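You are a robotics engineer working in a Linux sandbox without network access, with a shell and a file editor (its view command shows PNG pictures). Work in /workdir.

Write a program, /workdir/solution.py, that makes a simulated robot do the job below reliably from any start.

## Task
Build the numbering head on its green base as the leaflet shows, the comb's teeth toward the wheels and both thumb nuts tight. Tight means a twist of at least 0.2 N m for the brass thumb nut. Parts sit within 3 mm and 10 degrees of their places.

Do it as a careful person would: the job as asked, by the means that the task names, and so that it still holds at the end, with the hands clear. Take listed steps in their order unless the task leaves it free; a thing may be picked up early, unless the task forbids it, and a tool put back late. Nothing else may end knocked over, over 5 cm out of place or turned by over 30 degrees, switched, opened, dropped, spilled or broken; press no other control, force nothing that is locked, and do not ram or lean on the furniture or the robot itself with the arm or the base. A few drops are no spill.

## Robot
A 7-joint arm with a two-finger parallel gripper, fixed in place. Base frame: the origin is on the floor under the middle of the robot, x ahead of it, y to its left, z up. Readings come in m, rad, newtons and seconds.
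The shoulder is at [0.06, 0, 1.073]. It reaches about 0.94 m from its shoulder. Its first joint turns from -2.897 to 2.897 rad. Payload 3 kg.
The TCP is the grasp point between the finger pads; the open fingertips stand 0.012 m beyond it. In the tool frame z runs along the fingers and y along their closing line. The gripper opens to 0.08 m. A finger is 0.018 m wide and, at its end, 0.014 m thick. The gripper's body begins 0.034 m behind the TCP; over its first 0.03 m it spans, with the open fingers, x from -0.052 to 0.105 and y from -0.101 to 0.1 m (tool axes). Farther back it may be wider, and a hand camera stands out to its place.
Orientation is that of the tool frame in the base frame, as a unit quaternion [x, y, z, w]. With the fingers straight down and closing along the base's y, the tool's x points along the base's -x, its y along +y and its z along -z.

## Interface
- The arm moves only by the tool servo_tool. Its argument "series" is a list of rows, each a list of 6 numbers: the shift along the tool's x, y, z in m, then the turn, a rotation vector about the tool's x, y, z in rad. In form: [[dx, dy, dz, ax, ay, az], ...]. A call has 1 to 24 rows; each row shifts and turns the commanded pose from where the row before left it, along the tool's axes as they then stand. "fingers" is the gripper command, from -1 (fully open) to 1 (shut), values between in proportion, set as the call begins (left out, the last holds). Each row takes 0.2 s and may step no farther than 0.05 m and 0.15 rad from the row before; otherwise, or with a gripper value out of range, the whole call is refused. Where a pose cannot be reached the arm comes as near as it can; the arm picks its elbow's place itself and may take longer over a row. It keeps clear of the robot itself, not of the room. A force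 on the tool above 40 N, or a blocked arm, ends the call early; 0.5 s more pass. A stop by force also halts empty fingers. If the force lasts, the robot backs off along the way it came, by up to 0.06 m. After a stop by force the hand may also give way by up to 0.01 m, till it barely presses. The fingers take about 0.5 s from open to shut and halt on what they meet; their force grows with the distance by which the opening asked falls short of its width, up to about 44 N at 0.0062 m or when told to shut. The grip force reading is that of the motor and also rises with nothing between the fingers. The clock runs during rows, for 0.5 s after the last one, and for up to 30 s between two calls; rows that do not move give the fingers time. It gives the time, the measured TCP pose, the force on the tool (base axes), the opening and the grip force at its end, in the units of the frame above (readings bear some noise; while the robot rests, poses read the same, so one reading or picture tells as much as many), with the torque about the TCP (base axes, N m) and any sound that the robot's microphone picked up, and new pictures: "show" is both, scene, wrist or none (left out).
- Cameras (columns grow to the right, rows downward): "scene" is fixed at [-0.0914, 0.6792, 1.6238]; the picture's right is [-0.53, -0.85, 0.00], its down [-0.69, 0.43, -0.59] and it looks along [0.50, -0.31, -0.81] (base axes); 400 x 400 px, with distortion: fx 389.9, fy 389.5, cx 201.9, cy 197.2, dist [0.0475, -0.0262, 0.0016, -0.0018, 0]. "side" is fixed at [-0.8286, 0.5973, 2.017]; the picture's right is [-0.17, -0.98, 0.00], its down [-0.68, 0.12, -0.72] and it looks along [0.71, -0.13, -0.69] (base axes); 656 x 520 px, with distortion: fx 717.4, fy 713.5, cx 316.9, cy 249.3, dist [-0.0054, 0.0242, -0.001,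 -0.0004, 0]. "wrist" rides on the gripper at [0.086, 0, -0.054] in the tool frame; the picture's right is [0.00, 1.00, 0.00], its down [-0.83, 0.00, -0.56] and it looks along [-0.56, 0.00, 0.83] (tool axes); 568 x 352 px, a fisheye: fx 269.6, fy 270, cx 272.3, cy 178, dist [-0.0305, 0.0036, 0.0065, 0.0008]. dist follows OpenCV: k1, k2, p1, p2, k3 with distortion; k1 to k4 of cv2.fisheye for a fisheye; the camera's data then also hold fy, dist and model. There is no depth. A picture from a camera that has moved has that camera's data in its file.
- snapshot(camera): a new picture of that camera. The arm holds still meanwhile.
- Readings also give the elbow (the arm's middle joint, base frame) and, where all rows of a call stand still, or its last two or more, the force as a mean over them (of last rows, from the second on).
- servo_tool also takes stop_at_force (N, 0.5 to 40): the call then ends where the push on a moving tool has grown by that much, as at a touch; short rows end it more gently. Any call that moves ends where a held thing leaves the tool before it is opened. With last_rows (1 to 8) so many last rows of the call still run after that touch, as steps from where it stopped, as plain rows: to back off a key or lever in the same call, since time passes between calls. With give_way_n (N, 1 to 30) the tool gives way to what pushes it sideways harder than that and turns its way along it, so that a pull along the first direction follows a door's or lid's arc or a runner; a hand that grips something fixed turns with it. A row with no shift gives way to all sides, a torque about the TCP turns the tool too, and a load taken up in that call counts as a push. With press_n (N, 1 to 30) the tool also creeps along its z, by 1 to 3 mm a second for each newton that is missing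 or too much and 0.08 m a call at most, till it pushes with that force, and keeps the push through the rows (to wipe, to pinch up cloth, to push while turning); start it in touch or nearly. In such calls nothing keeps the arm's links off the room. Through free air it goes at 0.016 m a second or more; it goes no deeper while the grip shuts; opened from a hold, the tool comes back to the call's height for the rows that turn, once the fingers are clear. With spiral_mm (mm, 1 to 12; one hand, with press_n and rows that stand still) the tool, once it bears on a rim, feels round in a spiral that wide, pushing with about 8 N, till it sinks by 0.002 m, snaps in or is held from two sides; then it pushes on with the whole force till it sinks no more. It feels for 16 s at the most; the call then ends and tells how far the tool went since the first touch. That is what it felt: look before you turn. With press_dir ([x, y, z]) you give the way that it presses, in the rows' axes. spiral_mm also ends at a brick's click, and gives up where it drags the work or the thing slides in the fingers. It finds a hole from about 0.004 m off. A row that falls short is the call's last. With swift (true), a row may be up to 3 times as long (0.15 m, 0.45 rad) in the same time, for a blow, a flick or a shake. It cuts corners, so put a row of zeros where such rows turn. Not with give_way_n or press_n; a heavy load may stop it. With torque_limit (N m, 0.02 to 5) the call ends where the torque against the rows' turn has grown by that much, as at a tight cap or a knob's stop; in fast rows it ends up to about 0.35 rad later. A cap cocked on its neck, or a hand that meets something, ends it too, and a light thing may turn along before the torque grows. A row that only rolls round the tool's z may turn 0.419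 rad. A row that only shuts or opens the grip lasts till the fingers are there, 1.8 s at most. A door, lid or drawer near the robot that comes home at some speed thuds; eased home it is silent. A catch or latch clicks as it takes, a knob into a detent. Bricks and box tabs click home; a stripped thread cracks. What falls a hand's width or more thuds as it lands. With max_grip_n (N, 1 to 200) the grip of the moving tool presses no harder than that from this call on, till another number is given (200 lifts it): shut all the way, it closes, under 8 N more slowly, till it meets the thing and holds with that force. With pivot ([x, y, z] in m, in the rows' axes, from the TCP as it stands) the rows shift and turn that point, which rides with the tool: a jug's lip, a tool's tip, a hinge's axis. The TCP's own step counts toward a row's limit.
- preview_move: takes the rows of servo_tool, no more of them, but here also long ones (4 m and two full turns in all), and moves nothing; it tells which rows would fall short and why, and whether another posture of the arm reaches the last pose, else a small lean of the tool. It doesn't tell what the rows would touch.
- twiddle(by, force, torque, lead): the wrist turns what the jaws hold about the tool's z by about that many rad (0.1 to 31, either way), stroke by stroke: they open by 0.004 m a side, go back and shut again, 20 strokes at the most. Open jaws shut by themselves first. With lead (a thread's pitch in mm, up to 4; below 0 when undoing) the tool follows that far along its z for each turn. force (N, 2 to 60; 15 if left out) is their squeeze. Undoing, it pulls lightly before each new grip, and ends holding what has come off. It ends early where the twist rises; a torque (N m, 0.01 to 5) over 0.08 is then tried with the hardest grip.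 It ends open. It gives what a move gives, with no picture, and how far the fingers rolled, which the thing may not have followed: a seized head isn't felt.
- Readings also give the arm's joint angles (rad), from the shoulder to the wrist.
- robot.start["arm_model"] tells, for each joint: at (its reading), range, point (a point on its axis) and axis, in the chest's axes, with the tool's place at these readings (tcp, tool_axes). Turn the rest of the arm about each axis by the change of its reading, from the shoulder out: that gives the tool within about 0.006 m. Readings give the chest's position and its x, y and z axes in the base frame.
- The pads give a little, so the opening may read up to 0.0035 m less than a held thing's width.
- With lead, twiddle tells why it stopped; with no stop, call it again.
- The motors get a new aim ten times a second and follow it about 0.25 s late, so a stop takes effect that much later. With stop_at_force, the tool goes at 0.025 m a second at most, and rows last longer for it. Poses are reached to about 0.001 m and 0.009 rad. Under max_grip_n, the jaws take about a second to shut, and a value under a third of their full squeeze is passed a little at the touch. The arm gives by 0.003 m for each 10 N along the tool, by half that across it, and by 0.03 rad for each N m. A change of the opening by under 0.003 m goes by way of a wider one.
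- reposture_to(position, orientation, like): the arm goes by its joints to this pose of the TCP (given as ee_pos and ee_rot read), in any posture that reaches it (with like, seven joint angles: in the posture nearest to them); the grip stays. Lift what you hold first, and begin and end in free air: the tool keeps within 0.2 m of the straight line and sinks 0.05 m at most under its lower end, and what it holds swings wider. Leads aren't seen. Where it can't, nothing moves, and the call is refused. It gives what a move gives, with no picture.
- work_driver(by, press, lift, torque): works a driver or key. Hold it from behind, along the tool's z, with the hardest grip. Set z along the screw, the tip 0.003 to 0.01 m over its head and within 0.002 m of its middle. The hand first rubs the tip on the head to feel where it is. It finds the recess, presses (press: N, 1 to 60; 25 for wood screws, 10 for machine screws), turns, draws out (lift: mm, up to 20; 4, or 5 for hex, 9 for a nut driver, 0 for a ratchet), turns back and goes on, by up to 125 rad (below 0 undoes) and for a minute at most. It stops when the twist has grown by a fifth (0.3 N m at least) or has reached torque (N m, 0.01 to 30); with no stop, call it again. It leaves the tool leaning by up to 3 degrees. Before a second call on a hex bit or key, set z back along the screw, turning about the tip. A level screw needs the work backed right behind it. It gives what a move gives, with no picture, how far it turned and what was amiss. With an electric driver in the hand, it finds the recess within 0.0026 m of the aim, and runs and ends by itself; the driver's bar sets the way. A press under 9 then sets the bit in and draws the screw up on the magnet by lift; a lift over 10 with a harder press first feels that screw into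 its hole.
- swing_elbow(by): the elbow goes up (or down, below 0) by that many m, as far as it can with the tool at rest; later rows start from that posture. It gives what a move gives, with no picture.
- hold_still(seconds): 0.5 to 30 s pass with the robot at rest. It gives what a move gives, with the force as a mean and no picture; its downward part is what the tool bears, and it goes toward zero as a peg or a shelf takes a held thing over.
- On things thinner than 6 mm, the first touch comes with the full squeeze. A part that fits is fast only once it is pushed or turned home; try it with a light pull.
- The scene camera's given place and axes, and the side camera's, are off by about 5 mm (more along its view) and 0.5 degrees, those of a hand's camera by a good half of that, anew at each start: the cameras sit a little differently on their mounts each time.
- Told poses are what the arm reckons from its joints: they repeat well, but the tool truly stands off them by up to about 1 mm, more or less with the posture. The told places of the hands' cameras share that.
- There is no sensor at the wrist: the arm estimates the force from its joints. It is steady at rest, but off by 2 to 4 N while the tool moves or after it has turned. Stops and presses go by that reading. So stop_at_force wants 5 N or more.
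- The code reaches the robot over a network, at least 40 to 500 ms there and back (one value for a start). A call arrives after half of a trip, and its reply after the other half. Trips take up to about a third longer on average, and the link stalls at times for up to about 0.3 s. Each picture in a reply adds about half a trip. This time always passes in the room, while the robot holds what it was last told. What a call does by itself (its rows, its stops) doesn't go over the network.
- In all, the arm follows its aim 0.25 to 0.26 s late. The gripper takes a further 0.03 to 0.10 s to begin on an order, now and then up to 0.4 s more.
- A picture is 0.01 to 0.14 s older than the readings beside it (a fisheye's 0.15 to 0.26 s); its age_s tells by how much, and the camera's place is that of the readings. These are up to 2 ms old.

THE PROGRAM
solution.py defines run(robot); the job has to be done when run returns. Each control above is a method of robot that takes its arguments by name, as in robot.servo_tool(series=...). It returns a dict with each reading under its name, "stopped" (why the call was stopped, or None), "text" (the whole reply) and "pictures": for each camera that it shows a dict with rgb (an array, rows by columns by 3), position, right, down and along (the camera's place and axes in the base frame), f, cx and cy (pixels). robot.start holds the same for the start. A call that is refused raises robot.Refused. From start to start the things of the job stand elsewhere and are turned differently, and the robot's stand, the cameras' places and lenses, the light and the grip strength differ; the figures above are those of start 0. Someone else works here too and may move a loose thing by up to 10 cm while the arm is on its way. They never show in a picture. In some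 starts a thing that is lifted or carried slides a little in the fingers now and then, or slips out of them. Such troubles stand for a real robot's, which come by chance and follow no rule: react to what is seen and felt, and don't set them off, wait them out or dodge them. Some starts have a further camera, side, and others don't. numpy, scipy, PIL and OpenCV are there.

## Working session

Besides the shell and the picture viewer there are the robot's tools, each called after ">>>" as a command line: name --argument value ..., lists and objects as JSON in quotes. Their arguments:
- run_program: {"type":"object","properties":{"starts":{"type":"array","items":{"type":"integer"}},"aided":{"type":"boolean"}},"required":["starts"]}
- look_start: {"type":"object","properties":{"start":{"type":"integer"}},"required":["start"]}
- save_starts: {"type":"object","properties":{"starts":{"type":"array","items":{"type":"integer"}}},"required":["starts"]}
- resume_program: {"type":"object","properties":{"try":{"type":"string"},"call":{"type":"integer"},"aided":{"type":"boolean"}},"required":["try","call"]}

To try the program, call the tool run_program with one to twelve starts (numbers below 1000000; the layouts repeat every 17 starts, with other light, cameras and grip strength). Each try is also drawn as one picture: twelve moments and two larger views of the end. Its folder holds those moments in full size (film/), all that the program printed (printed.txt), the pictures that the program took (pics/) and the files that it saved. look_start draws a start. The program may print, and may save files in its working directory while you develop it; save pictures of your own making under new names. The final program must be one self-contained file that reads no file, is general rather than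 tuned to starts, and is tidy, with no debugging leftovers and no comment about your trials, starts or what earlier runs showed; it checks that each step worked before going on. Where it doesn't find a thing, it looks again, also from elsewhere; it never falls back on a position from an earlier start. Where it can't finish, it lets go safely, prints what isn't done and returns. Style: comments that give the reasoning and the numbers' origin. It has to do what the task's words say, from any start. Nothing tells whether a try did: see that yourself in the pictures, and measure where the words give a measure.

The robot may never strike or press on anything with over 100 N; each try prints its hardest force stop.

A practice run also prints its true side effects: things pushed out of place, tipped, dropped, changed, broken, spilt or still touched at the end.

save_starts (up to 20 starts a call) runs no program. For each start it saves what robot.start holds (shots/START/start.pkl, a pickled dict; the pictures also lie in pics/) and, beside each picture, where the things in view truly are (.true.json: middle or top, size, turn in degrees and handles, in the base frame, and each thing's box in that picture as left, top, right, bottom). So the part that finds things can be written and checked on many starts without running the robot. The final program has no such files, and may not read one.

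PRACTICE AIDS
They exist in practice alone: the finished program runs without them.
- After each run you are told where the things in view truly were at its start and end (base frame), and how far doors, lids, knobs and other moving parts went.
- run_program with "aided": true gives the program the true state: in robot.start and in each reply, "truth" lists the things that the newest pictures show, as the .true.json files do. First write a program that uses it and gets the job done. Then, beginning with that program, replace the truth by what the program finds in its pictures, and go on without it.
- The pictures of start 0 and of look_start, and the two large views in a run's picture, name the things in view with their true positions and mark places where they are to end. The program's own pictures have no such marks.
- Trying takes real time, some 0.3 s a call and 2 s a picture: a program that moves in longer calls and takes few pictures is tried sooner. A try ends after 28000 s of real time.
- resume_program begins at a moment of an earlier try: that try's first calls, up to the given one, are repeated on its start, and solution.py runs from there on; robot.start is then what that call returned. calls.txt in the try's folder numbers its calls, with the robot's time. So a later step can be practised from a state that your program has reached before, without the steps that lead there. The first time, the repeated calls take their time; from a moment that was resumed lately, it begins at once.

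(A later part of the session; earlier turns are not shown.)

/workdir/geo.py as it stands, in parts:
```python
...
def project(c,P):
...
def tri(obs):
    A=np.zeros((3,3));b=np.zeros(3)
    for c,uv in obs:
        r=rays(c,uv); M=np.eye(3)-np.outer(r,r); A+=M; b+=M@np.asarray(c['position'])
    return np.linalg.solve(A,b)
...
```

>>> run_program --starts '[0]' --aided true

```text
start 0: the program ran to its end; ended at 66 s after 61 calls; force stops 0; side effects: none; picture: runs/003_start0/film.png
truly, at the start (base frame, m): black ratchet middle [0.469, 0.184, 0.763], turned -34.0 degrees; steel number wheel middle [0.115, 0.501, 0.765], turned -22.0 degrees; black ratchet middle [0.522, 0.148, 0.763], turned -21.0 degrees; steel number wheel middle [0.18, 0.475, 0.765], turned 50.0 degrees; black ratchet middle [0.575, 0.111, 0.763], turned -8.0 degrees; steel number wheel middle [0.245, 0.449, 0.765], turned 122.0 degrees; black ratchet middle [0.505, 0.236, 0.763], turned 5.0 degrees; steel number wheel middle [0.141, 0.566, 0.765], turned -166.0 degrees; black ratchet middle [0.558, 0.2, 0.763], turned 18.0 degrees; steel number wheel middle [0.271, 0.514, 0.765], turned -94.0 degrees; brass letter wheel middle [0.206, 0.54, 0.765], turned -22.0 degrees; blue pawl comb middle [0.425, 0.75, 0.775], turned 95.0 degrees; brass sleeve middle [0.361, 0.338, 0.775], turned 53.0 degrees; red top plate middle [0.619, 0.317, 0.759], turned -53.0 degrees; brass thumb nut middle [0.478, 0.072, 0.747], turned -31.0 degrees; brass thumb nut middle [0.698, 0.245, 0.747], turned -7.0 degrees
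truly, at the end (base frame, m): black ratchet middle [0.469, 0.184, 0.763], turned -34.0 degrees; steel number wheel middle [0.115, 0.501, 0.765], turned -22.0 degrees; black ratchet middle [0.522, 0.148, 0.763], turned -21.0 degrees; steel number wheel middle [0.18, 0.475, 0.765], turned 50.0 degrees; black ratchet middle [0.575, 0.111, 0.763], turned -8.0 degrees; steel number wheel middle [0.245, 0.449, 0.765], turned 122.0 degrees; black ratchet middle [0.505, 0.236, 0.763], turned 5.0 degrees; steel number wheel middle [0.141, 0.566, 0.765], turned -166.0 degrees; black ratchet middle [0.558, 0.2, 0.763], turned 18.0 degrees; steel number wheel middle [0.271, 0.514, 0.765], turned -94.0 degrees; brass letter wheel middle [0.206, 0.54, 0.765], turned -22.0 degrees; blue pawl comb middle [0.425, 0.75, 0.775], turned 95.0 degrees; brass sleeve middle [0.361, 0.338, 0.775], turned 53.0 degrees; red top plate middle [0.619, 0.317, 0.759], turned -53.0 degrees; brass thumb nut middle [0.478, 0.072, 0.747], turned -31.0 degrees; brass thumb nut middle [0.698, 0.245, 0.747], turned -7.0 degrees
 0.522, 2.171, -0.185, 0.754, 0.77]
go [0.206 0.54  0.82 ] err [-0.3  0.1  0.8] [0.0019 0.0007 0.0012] None 38.4 [0.876, 0.492, 0.408, 2.169, -0.368, 0.545, 0.894]
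go [0.206 0.54  0.93 ] err [ 0.2  0.6 -0.8] [-0.0007  0.0019  0.0012] None 40.4 [0.789, 0.26, 0.525, 2.166, -0.187, 0.757, 0.771]
go [0.3  0.65 0.95] err [-0.2 -0.1  0.6] [-0.0013  0.0038  0.0012] None 41.8 [0.859, 0.607, 0.442, 1.574, -0.286, 1.028, 0.714]
go [0.425 0.75  0.93 ] err [-24.8 -21.5   3.9] [-0.0006 -0.0044 -0.0096] None 43.8 [1.042, 1.22, 0.326, 0.494, -0.314, 1.45, 0.541]
go [0.425 0.75  0.86 ] err [-23.  -20.5  66. ] [ 0.002  -0.0057 -0.0077] None 44.9 [1.042, 1.236, 0.323, 0.485, -0.312, 1.44, 0.538]
go [0.425 0.75  0.93 ] err [-23.  -20.5  -4.1] [ 0.002  -0.0057 -0.0077] None 45.7 [1.042, 1.236, 0.323, 0.485, -0.312, 1.44, 0.538]
go [0.3  0.65 0.95] err [ 0.8 -0.9 -0.3] [-0.0012 -0.0025  0.003 ] None 47.6 [0.747, 0.642, 0.581, 1.576, -0.394, 1.042, 0.771]
go [0.505 0.236 0.93 ] err [ 0.9  0.6 -1.7] [0.0031 0.0032 0.0012] None 50.5 [0.033, 0.099, 0.452, 2.368, -0.063, 0.686, -0.134]
go [0.505 0.236 0.82 ] err [-0.3 -0.1 -0.1] [-0.0007  0.0019  0.0005] None 51.7 [0.056, 0.372, 0.391, 2.37, -0.325, 0.449, 0.056]
go [0.505 0.236 0.93 ] err [-0.4  0.4 -0.2] [0.0019 0.0007 0.0005] None 53.0 [-0.031, 0.094, 0.518, 2.374, -0.07, 0.688, -0.126]
go [0.619 0.317 0.93 ] err [ 0.1 -0.7 -0.2] [-0.0032  0.0031  0.0012] None 54.4 [0.106, 0.485, 0.452, 1.829, -0.265, 0.89, 0.019]
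go [0.619 0.317 0.83 ] err [0.3 0.9 0.1] [ 0.0013 -0.0038  0.0005] None 55.5 [0.164, 0.656, 0.377, 1.838, -0.354, 0.709, 0.077]
go [0.619 0.317 0.93 ] err [ 0.2 -0.5 -0.2] [-0.0007  0.0019 -0.0014] None 56.8 [0.117, 0.482, 0.44, 1.833, -0.257, 0.887, 0.014]
go [0.478 0.072 0.93 ] err [-0.3  0.  -0.3] [0.0038 0.0013 0.0005] None 59.0 [-0.176, -0.136, 0.354, 2.634, 0.084, 0.637, -0.553]
go [0.478 0.072 0.81 ] err [0.7 0.3 0.4] [-0.0038 -0.0013  0.0012] None 60.1 [-0.195, 0.237, 0.316, 2.628, -0.269, 0.295, -0.297]
go [0.478 0.072 0.93 ] err [-0.2  0.4 -0.2] [-0.0012 -0.0025  0.0012] None 61.5 [-0.25, -0.141, 0.433, 2.635, 0.096, 0.634, -0.56]
go [0.361 0.338 0.93 ] err [ 1.3 -0.4  0.6] [-0.0006 -0.0044 -0.0014] None 63.9 [0.04, -0.073, 0.808, 2.539, 0.08, 0.653, 0.12]
go [0.361 0.338 0.89 ] err [-0.6 -0.1  0.2] [0.0025 0.0051 0.0005] None 64.8 [0.035, 0.066, 0.796, 2.559, -0.082, 0.539, 0.237]
go [0.361 0.338 0.93 ] err [ 0.2  0.2 -0.7] [ 0.0007 -0.0019 -0.0014] None 65.7 [0.033, -0.07, 0.817, 2.541, 0.084, 0.649, 0.12]
```

```bash
cd /workdir; ls runs/003_start0 runs/003_start0/pics | head -70; head -c 6000 runs/003_start0/printed.txt | cut -c1-700; cat runs/003_start0/calls.txt | head -10 | cut -c1-300
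```

```text
runs/003_start0:
calls.txt
film
film.png
pics
printed.txt
shots.pkl
solution.py

runs/003_start0/pics:
000_scene.json
000_scene.png
000_side.json
000_side.png
000_wrist.json
000_wrist.png
002_wrist.json
002_wrist.png
004_wrist.json
004_wrist.png
007_wrist.json
007_wrist.png
009_wrist.json
009_wrist.png
011_wrist.json
011_wrist.png
013_wrist.json
013_wrist.png
016_wrist.json
016_wrist.png
018_wrist.json
018_wrist.png
020_wrist.json
020_wrist.png
022_wrist.json
022_wrist.png
025_wrist.json
025_wrist.png
027_wrist.json
027_wrist.png
029_wrist.json
029_wrist.png
032_wrist.json
032_wrist.png
034_wrist.json
034_wrist.png
039_wrist.json
039_wrist.png
044_wrist.json
044_wrist.png
050_wrist.json
050_wrist.png
056_wrist.json
056_wrist.png
060_wrist.json
060_wrist.png
065_wrist.json
065_wrist.png
070_wrist.json
070_wrist.png
dict_keys(['stopped', 'text', 't', 'ee_pos', 'ee_rot', 'wrist_force', 'torque', 'opening', 'grip_force', 'joint angles', 'elbow', 'chest position', 'chest axes', 'truth', 'pictures', 'arm_model'])
[{'name': 'black ratchet', 'centre': [0.469, 0.184, 0.763], 'size': [0.031, 0.027, 0.004], 'yaw': -34.0, 'tilt': 0, 'foot_top_z': [0.761, 0.765]}, {'name': 'steel number wheel', 'centre': [0.115, 0.501, 0.765], 'size': [0.038, 0.036, 0.008], 'yaw': -22.0, 'tilt': 0, 'foot_top_z': [0.761, 0.769]}, {'name': 'black ratchet', 'centre': [0.522, 0.148, 0.763], 'size': [0.031, 0.027, 0.004], 'yaw': -21.0, 'tilt': 0, 'foot_top_z': [0.761, 0.765]}, {'name': 'steel number wheel', 'centre': [0.18, 0.475, 0.765], 'size': [0.038, 0.036, 0.008], 'yaw': 50.0, 'tilt': 0, 'foot_top_z': [0.761, 0.769]}, {'name': 'black ratchet', 'centre': [0.575, 0.111, 0.763], 'size': [0.031, 0.027, 0.004], 'yaw': -8.0, 'til
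go [0.45 0.2  1.05] err [-0.4  0.4  0. ] [-0.0012 -0.0025  0.003 ] None 2.1 [0.304, -0.311, 0.166, 2.459, 0.059, 0.988, -0.239]
t: 2.1
ee_pos: [0.4496, 0.2004, 1.05]
ee_rot: [-0.327, 0.945, -0.001, 0.001]
wrist_force: [0.1, -0.7, 1.3]
torque: [-0.04, 0.09, -0.01]
opening: 0.0799
grip_force: 0.0
joint angles: [0.304, -0.311, 0.166, 2.459, 0.059, 0.988, -0.239]
elbow: [0.0379, 0.007, 1.3991]
joints allow a turn about the tool's z of: [2.443, -3.491]
chest position: [-0.0, -0.0, 1.073]
chest axes: [[1.0, 0.0001, 0.0], [-0.0001, 1.0, 0.0], [0.0, 0.0, 1.0]]
dict_keys(['stopped', 'text', 'taken', 'truth', 'pictures'])
taken
go [0.7114 0.4357 1.0316] err [ 1.3 -0.8  1.2] [-0.0051  0.0056 -0.    ] None 4.6 [0.442, 0.67, 0.202, 1.276, -0.129, 0.955, -0.016]
go [0.6316 0.5375 1.0328] err [ 0.2 -0.4  0.1] [ 0.007  -0.0029 -0.0052] None 6.0 [0.613, 0.663, 0.204, 1.293, -0.185, 0.934, 0.188]
go [0.5517 0.6392 1.034 ] err [ 0.3 -1.1 -0.2] [ 0.0042 -0.0041  0.0027] None 7.5 [0.801, 0.764, 0.201, 1.114, -0.243, 1.025, 0.365]
go [0.521  0.6159 0.9567] err [-1.3  0.5  0.3] [-0.004   0.0015  0.0023] None 8.7 [0.792, 0.689, 0.19, 1.438, -0.267, 0.787, 0.426]
go [0.6002 0.5137 0.9559] err [-0.1 -0.5 -0.3] [ 0.0045 -0.0016 -0.0053] None 10.2 [0.595, 0.606, 0.201, 1.592, -0.206, 0.696, 0.227]
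go [0.6795 0.4116 0.9551] err [-0.3  1.5 -0.1] [-0.0028  0.004   0.0026] None 11.7 [0.41, 0.607, 0.209, 1.588, -0.145, 0.703, 0.002]
go [0.6487 0.3883 0.93  ] err [ 0.8 -0.5  0.1] [-0.0025 -0.0019 -0.0004] None 12.7 [0.389, 0.531, 0.208, 1.792, -0.147, 0.571, 0.005]
go [0.5701 0.4908 0.93  ] err [ 0.1 -0.9 -0.2] [-0.0042 -0.0025 -0.0025] None 14.2 [0.595, 0.534, 0.188, 1.778, -0.223, 0.586, 0.257]
go [0.4914 0.5934 0.93  ] err [0.1 0.1 0.6] [ 0.0048  0.0027 -0.0031] None 15.7 [0.792, 0.611, 0.182, 1.646, -0.279, 0.653, 0.473]
go [0.4285 0.3967 0.9   ] err [ 0.5 -0.1  0.6] [ 0.0007 -0.0019  0.0075] None 17.7 [0.565, 0.243, 0.253, 2.248, -0.103, 0.66, 0.223]
go [0.4285 0.3967 0.9   ] err [0.6 0.  0.3] [ 0.0043  0.0036 -0.0037] None 19.7 [0.665, 0.239, 0.155, 2.248, -0.049, 0.658, 1.031]
go [0.4285 0.3967 0.9   ] err [-0.8  0.2 -0.6] [-0.0009 -0.0018  0.0008] None 21.6 [0.757, 0.236, 0.066, 2.251, -0.03, 0.654, 1.751]
go [0.4285 0.3967 0.9   ] err [-0.5  0.1 -0.7] [-0.0026  0.0031  0.006 ] None 25.9 [0.454, 0.255, 0.367, 2.246, -0.147, 0.665, -0.476]
go [0.4285 0.3967 0.9   ] err [ 0.1 -0.1  0.2] [ 0.0018 -0.0053 -0.0036] None 27.9 [0.337, 0.264, 0.482, 2.251, -0.202, 0.66, -1.265]
go [0.42 0.39 0.95] err [-0.1  0.1 -0.4] [-0.0037  0.0051 -0.0077] None 31.2 [0.483, 0.124, 0.346, 2.26, -0.058, 0.771, 0.274]
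go [0.245 0.449 0.93 ] err [-0.2 -1.  -0.7] [ 0.0001 -0.0063  0.0012] None 32.8 [0.663, 0.038, 0.517, 2.44, -0.038, 0.665, 0.545]
go [0.245 0.449 0.82 ] err [-1.3  0.5  0.3] [0.0018 0.007  0.003 ] None 33.9 [0.764, 0.332, 0.375, 2.433, -0.286, 0.414, 0.719]
go [0.245 0.449 0.93 ] err [ 0.8 -0.8  0.2] [-0.0031 -0.0032  0.0012] None 35.2 [0.679, 0.04, 0.497, 2.433, -0.035, 0.675, 0.538]
go [0.206 0.54  0.93 ] err [ 0.5  0.1 -0.1] [ 0.0025 -0.0012  0.0012] None 37.2 [0.791, 0.257, 0.522, 2.171, -0.185, 0.754, 0.77]
go [0.206 0.54  0.82 ] err [-0.3  0.1  0.8] [0.0019 0.0007 0.0012] None 38.4 [0.876, 0.492, 0.408, 2.169, -0.368, 0.545, 0.894]
go [0.206 0.54  0.93 ] err [ 0.2  0.6 -0.8] [-0.0007  0.0019  0.0012] None 40.4 [0.789, 0.26, 0.525, 2.166, -0.187, 0.757, 0.771]
go [0.3  0.65 0.95] err [-0.2 -0.1  0.6] [-0.0013  0.0038  0.00
1 2.1 s servo_tool
2 2.2 s snapshot
3 4.6 s servo_tool
4 4.6 s snapshot
5 6.0 s servo_tool
6 6.1 s snapshot
7 7.5 s servo_tool
8 7.5 s snapshot
9 8.7 s servo_tool
10 8.8 s snapshot
```

```bash
cd /workdir; python3 -c "
from geo import *
S=pickle.load(open('runs/003_start0/shots.pkl','rb'))
print([s[0] for s in S])
def im(i,f=1.6,rot=False):
    a=S[i][1]['pictures']['wrist']['rgb'][...,::-1]
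    if rot: a=a[::-1,::-1]
    a=cv2.resize(np.ascontiguousarray(a),None,fx=f,fy=f,interpolation=cv2.INTER_CUBIC)
    cv2.putText(a,S[i][0],(10,30),0,0.8,(0,255,255),2); return a
cv2.imwrite('view/a.png',np.vstack([np.hstack([im(3,rot=True),im(1,rot=True)]),np.hstack([im(4,rot=True),im(6,rot=True)]),np.hstack([im(9,rot=True),im(7,rot=True)])]))
cv2.imwrite('view/b.png',np.vstack([np.hstack([im(10),im(11)]),np.hstack([im(12),im(13)]),np.hstack([im(14),im(15)])]))
cv2.imwrite('view/c.png',np.vstack([np.hstack([im(16),im(17)]),np.hstack([im(18),im(19)]),np.hstack([im(20),im(21)])]))
"
```

```text
['a', 'leaf0.8_0.25', 'leaf0.5_0.25', 'leaf0.2_0.25', 'leaf0.2_0.53', 'leaf0.5_0.53', 'leaf0.8_0.53', 'leaf0.8_0.8', 'leaf0.5_0.8', 'leaf0.2_0.8', 'base38', 'base-10', 'base-52', 'base80', 'base128', 'wheel', 'brass', 'comb', 'ratchet', 'plate', 'nut', 'sleeve']
```

View /workdir/view/a.png

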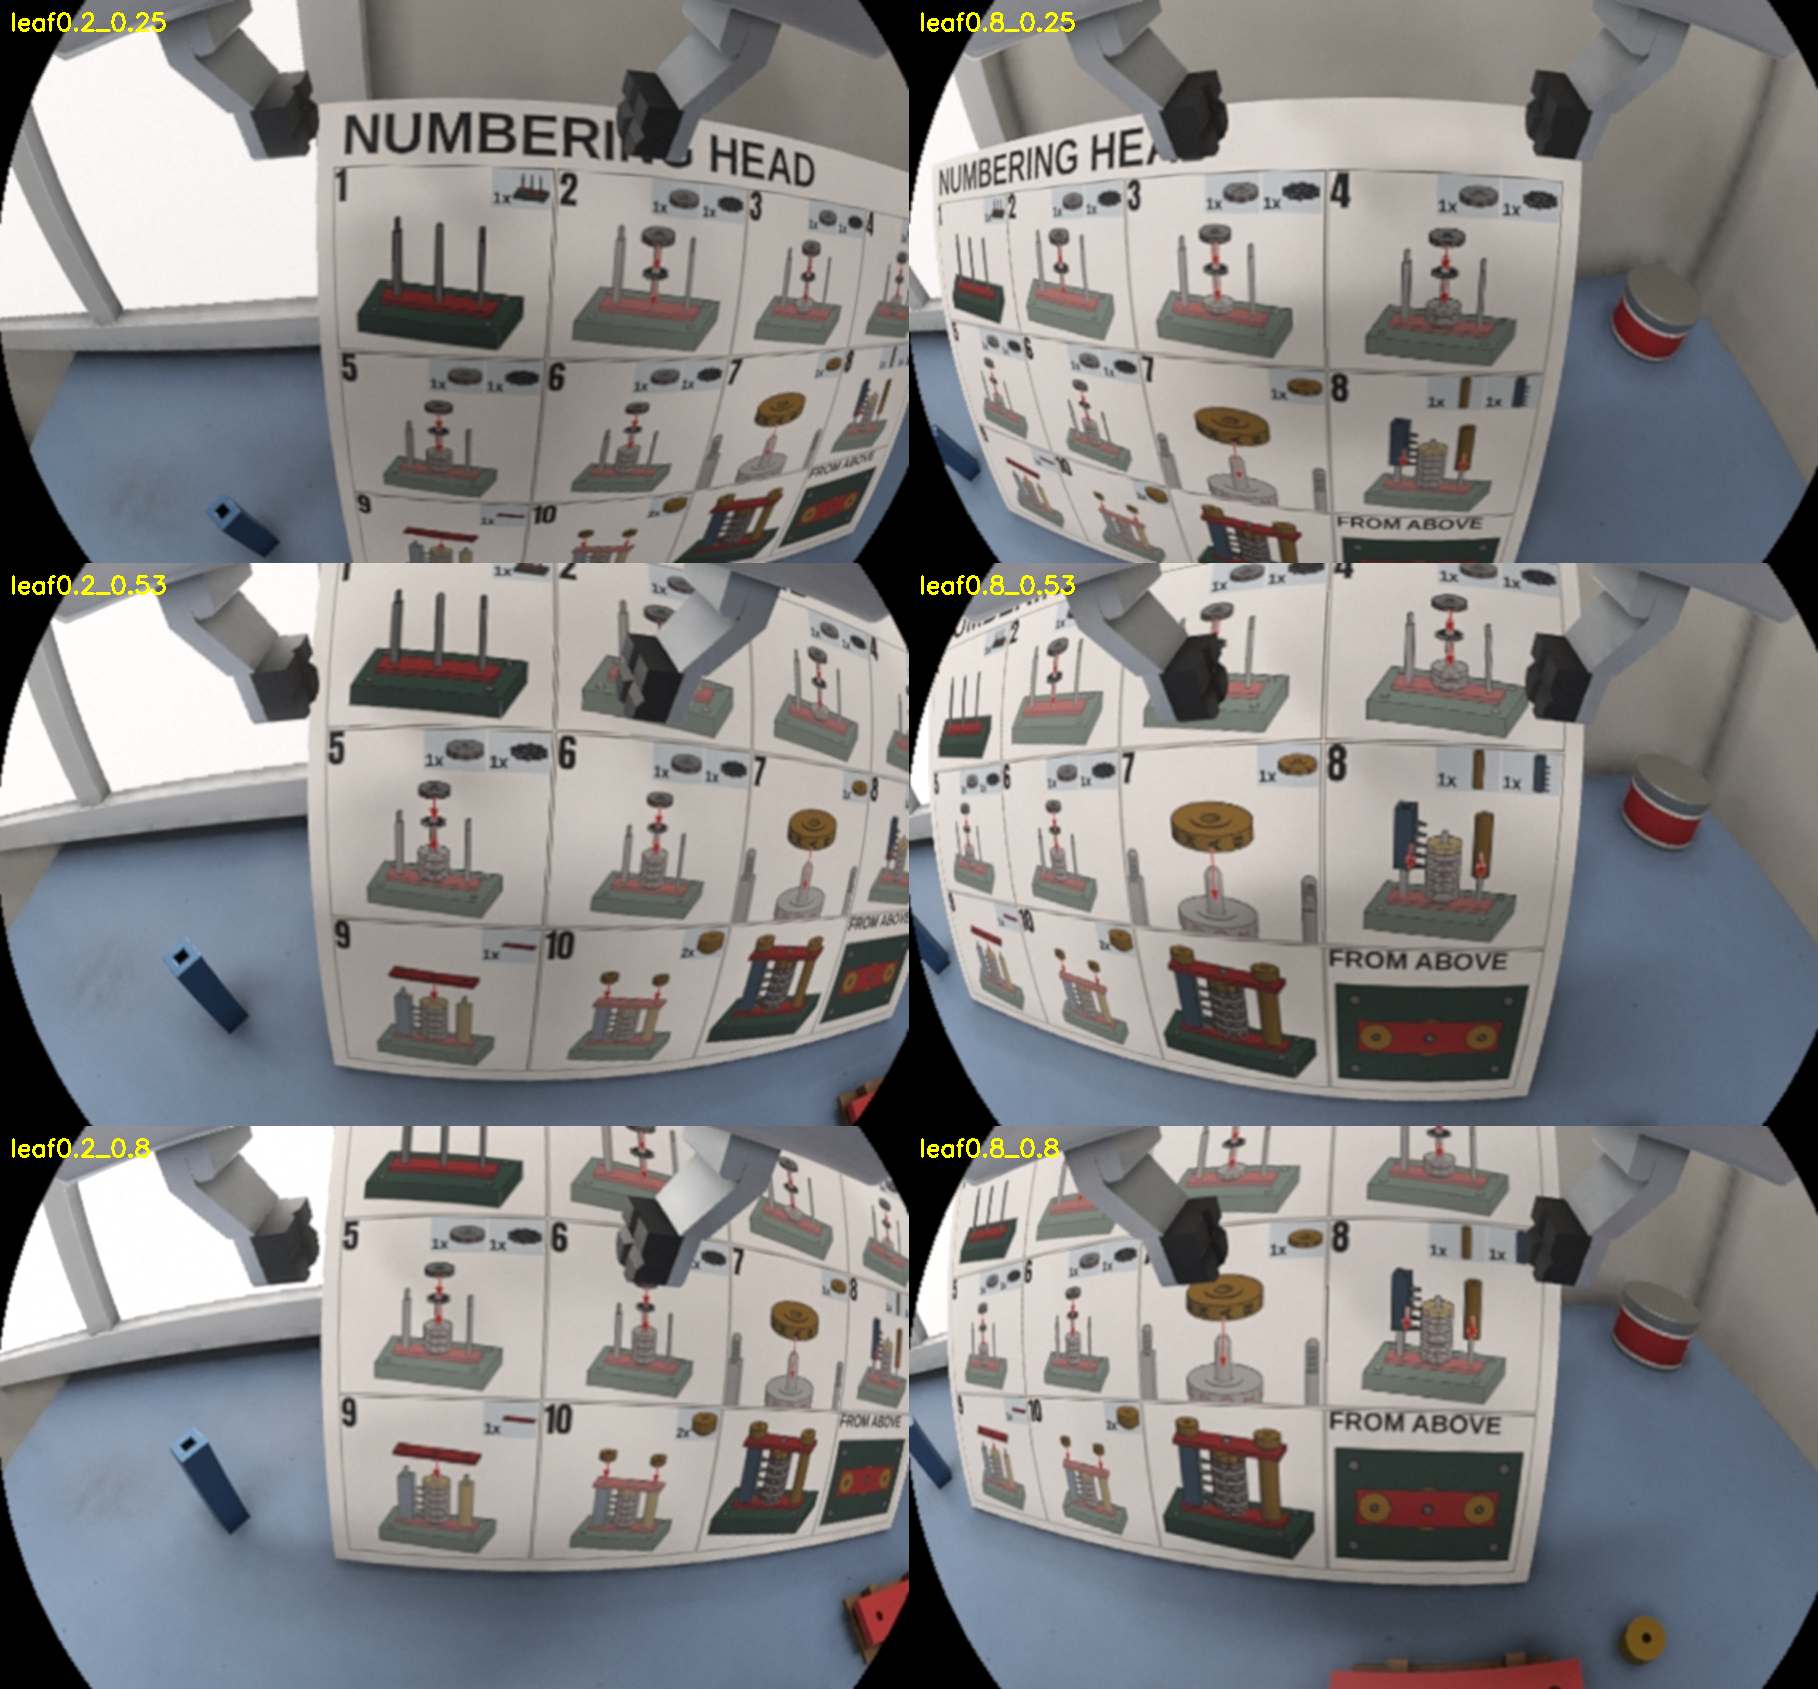

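View /workdir/view/b.png

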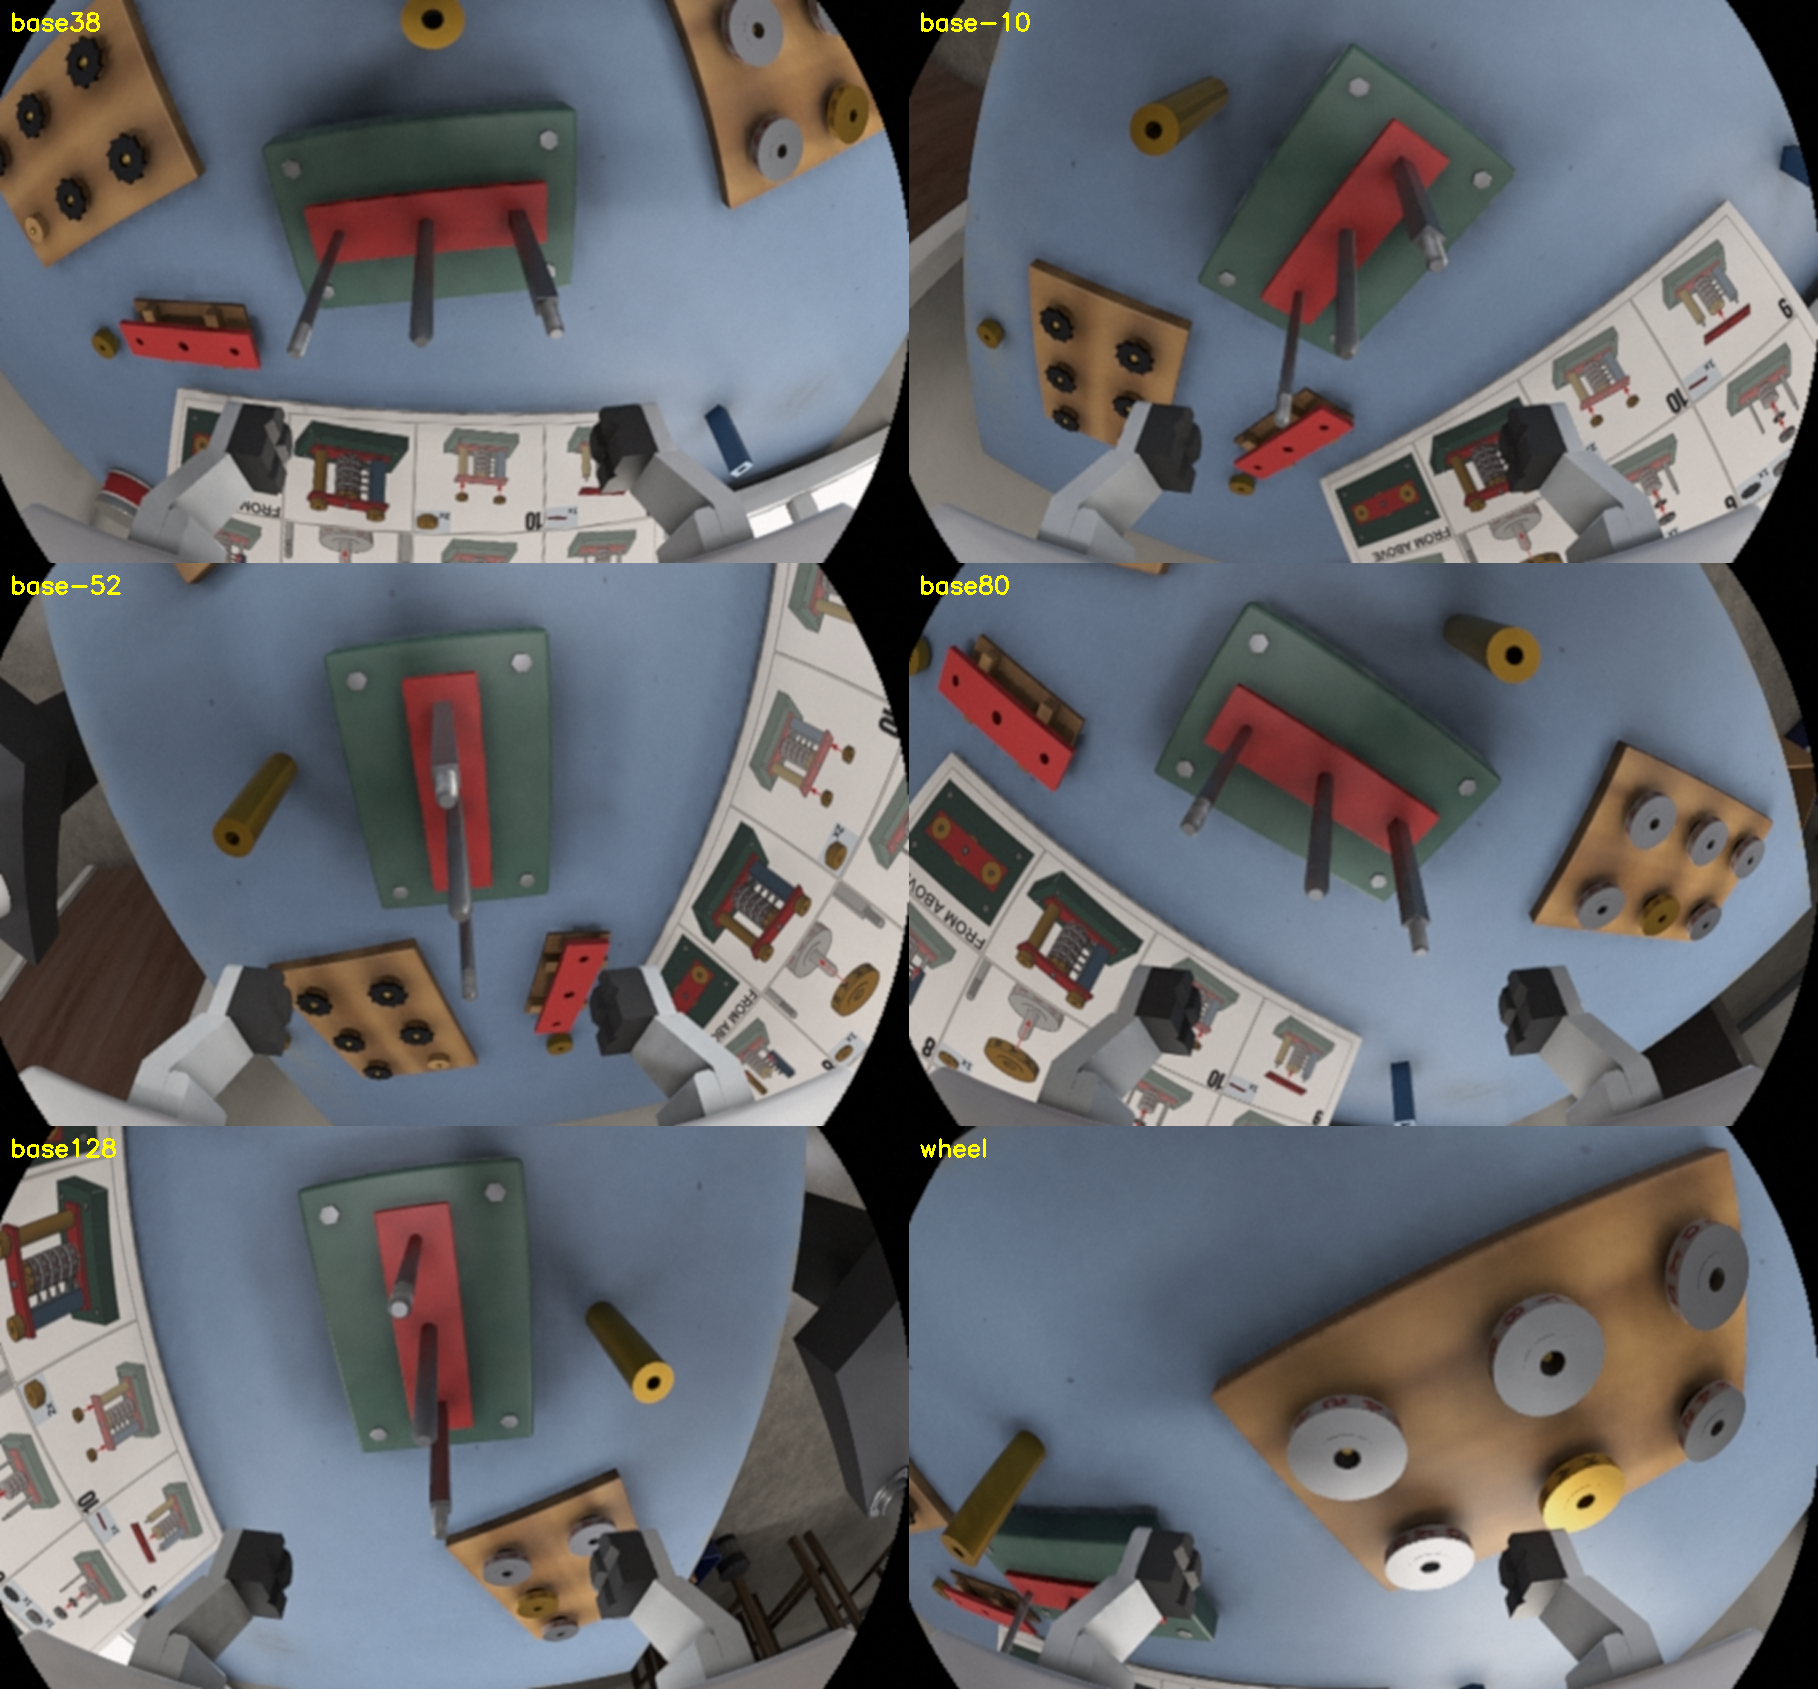

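View /workdir/view/c.png

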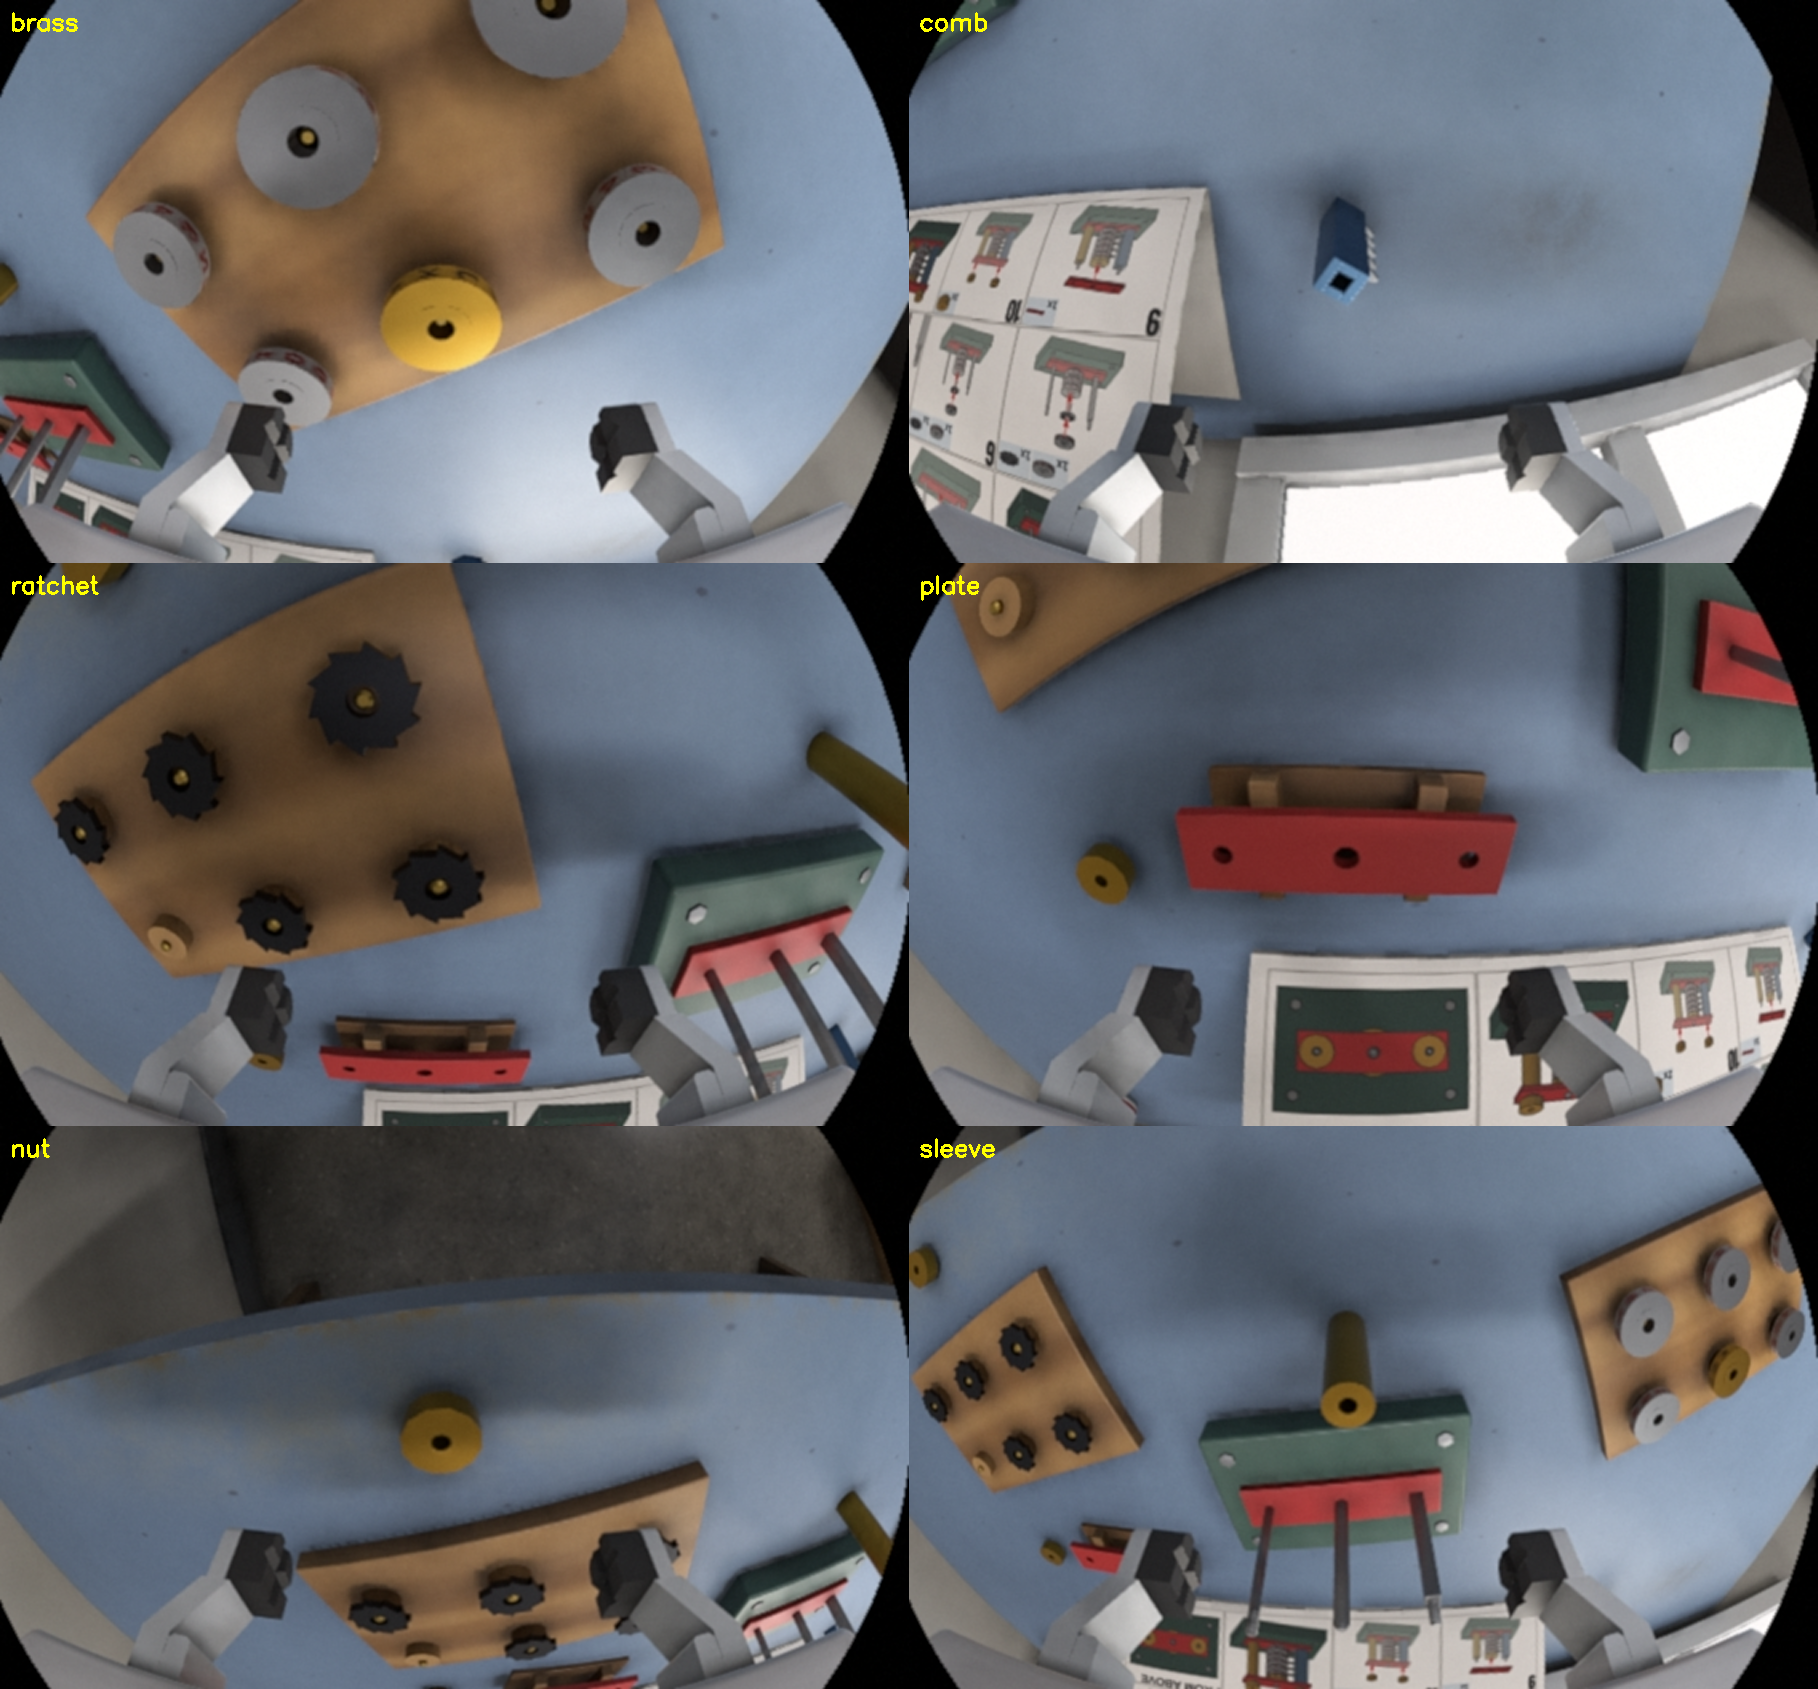

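```bash
cd /workdir; cat > m1.py <<'EOF'
from geo import *
from scipy.optimize import least_squares
S=pickle.load(open('runs/003_start0/shots.pkl','rb'))
V={s[0]:s[1]['pictures']['wrist'] for s in S}
off={'base38':(0,0),'base-10':(909,0),'base-52':(0,563),'base80':(909,563),'base128':(0,1126)}
# bolts A(near,square side) B(near, round side) C(far, round) D(far, square); tips
pts={'base38':dict(A=(549,139),B=(292,169),C=(328,292),Ts=(556,333),Tm=(420,341),Tr=(296,352),a=(546,183),b=(304,207),c=(316,264),d=(547,242)),
'base-10':dict(A=(1359,87),B=(1227,278),D=(1482,179),Ts=(1437,264),Tm=(1347,352),a=(1394,119),b=(1261,299),d=(1449,161)),
'base-52':dict(A=(357,680),B=(400,892),C=(527,880),D=(521,662),a=(403,679),d=(475,672),c=(492,885)),
'base80':dict(A=(1467,787),B=(1259,643),C=(1185,768),D=(1378,881),Ts=(1420,949),Tm=(1316,893),Tr=(1190,828),a=(1438,816),b=(1240,685),c=(1204,742)),
'base128':dict(A=(509,1421),B=(495,1192),C=(330,1215),D=(377,1434),Tr=(399,1308),b=(448,1203),c=(375,1212),a=(472,1426))}
obs={}
for v,d in pts.items():
    for k,uv in d.items():
        obs.setdefault(k,[]).append((V[v],(np.array(uv)-off[v]+.5)/1.6-.5))
P={}
for k,o in obs.items():
    P[k]=tri(o); print(k,P[k].round(4),[np.round(project(c,P[k])-uv,1) for c,uv in o])
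for a,b in ['AB','CD','AD','BC','ab','cd','ad','bc',('Ts','Tr'),('Ts','Tm')]: print(a,b,np.linalg.norm((P[a]-P[b])[:2]).round(4))
def crop(v,x0,y0,x1,y1,f=6): return cv2.resize(V[v]['rgb'][y0:y1,x0:x1,::-1],None,fx=f,fy=f,interpolation=cv2.INTER_CUBIC)
cv2.imwrite('view/a.png',np.vstack([np.hstack([crop('brass',100,230,220,330),crop('base80',350,230,470,330)]),np.hstack([crop('base38',160,150,280,250),crop('base80',230,160,350,260)])]))
EOF
python3 m1.py
```

```text
A [0.3683 0.4129 0.7645] [array([-1.9,  0.6]), array([-2.5, -0.5]), array([-2.8, -2. ]), array([-0.7,  1.2]), array([-2. ,  0.5])]
B [0.453  0.3276 0.765 ] [array([-1.1,  0.2]), array([-1.6,  0.3]), array([-2.6, -1.7]), array([-1.2,  1.8]), array([-2.8,  0.2])]
C [0.504  0.3784 0.7647] [array([-2. ,  0.2]), array([-3. , -1.9]), array([-0.1,  1.8]), array([-2.4,  0.3])]
Ts [0.4061 0.4268 0.8528] [array([-1.7, -0. ]), array([-1.7, -3.6]), array([-1.,  3.])]
Tm [0.4364 0.3964 0.8507] [array([-0.7,  0. ]), array([-1.1, -2. ]), array([-1. ,  2.1])]
Tr [0.4652 0.3652 0.8528] [array([-2. , -1.3]), array([1.5, 0.9]), array([-1.9,  0.7])]
a [0.3844 0.4257 0.7679] [array([-1.6,  0.5]), array([-2.2, -0.6]), array([-3.1, -1.7]), array([-0.3,  1.7]), array([-2.2, -0.1])]
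b [0.4648 0.3435 0.7684] [array([-0.4,  0.6]), array([-2.4, -2.1]), array([-1.2,  1.4]), array([-1.5,  0.7])]
c [0.4882 0.365  0.7694] [array([0.1, 0.4]), array([-3.3, -0.9]), array([-0.9,  0.6]), array([-2.8,  0. ])]
d [0.4069 0.4484 0.7704] [array([-1.4,  2.2]), array([-1.1, -0.3]), array([-1.5, -2.2])]
D [0.4201 0.464  0.7645] [array([-2.5, -0. ]), array([-2.3, -1.9]), array([-0.7,  1.5]), array([-1.7,  0.2])]
A B 0.1203
C D 0.1199
A D 0.0727
B C 0.072
a b 0.115
c d 0.1164
a d 0.0319
b c 0.0318
Ts Tr 0.0854
Ts Tm 0.0429
```

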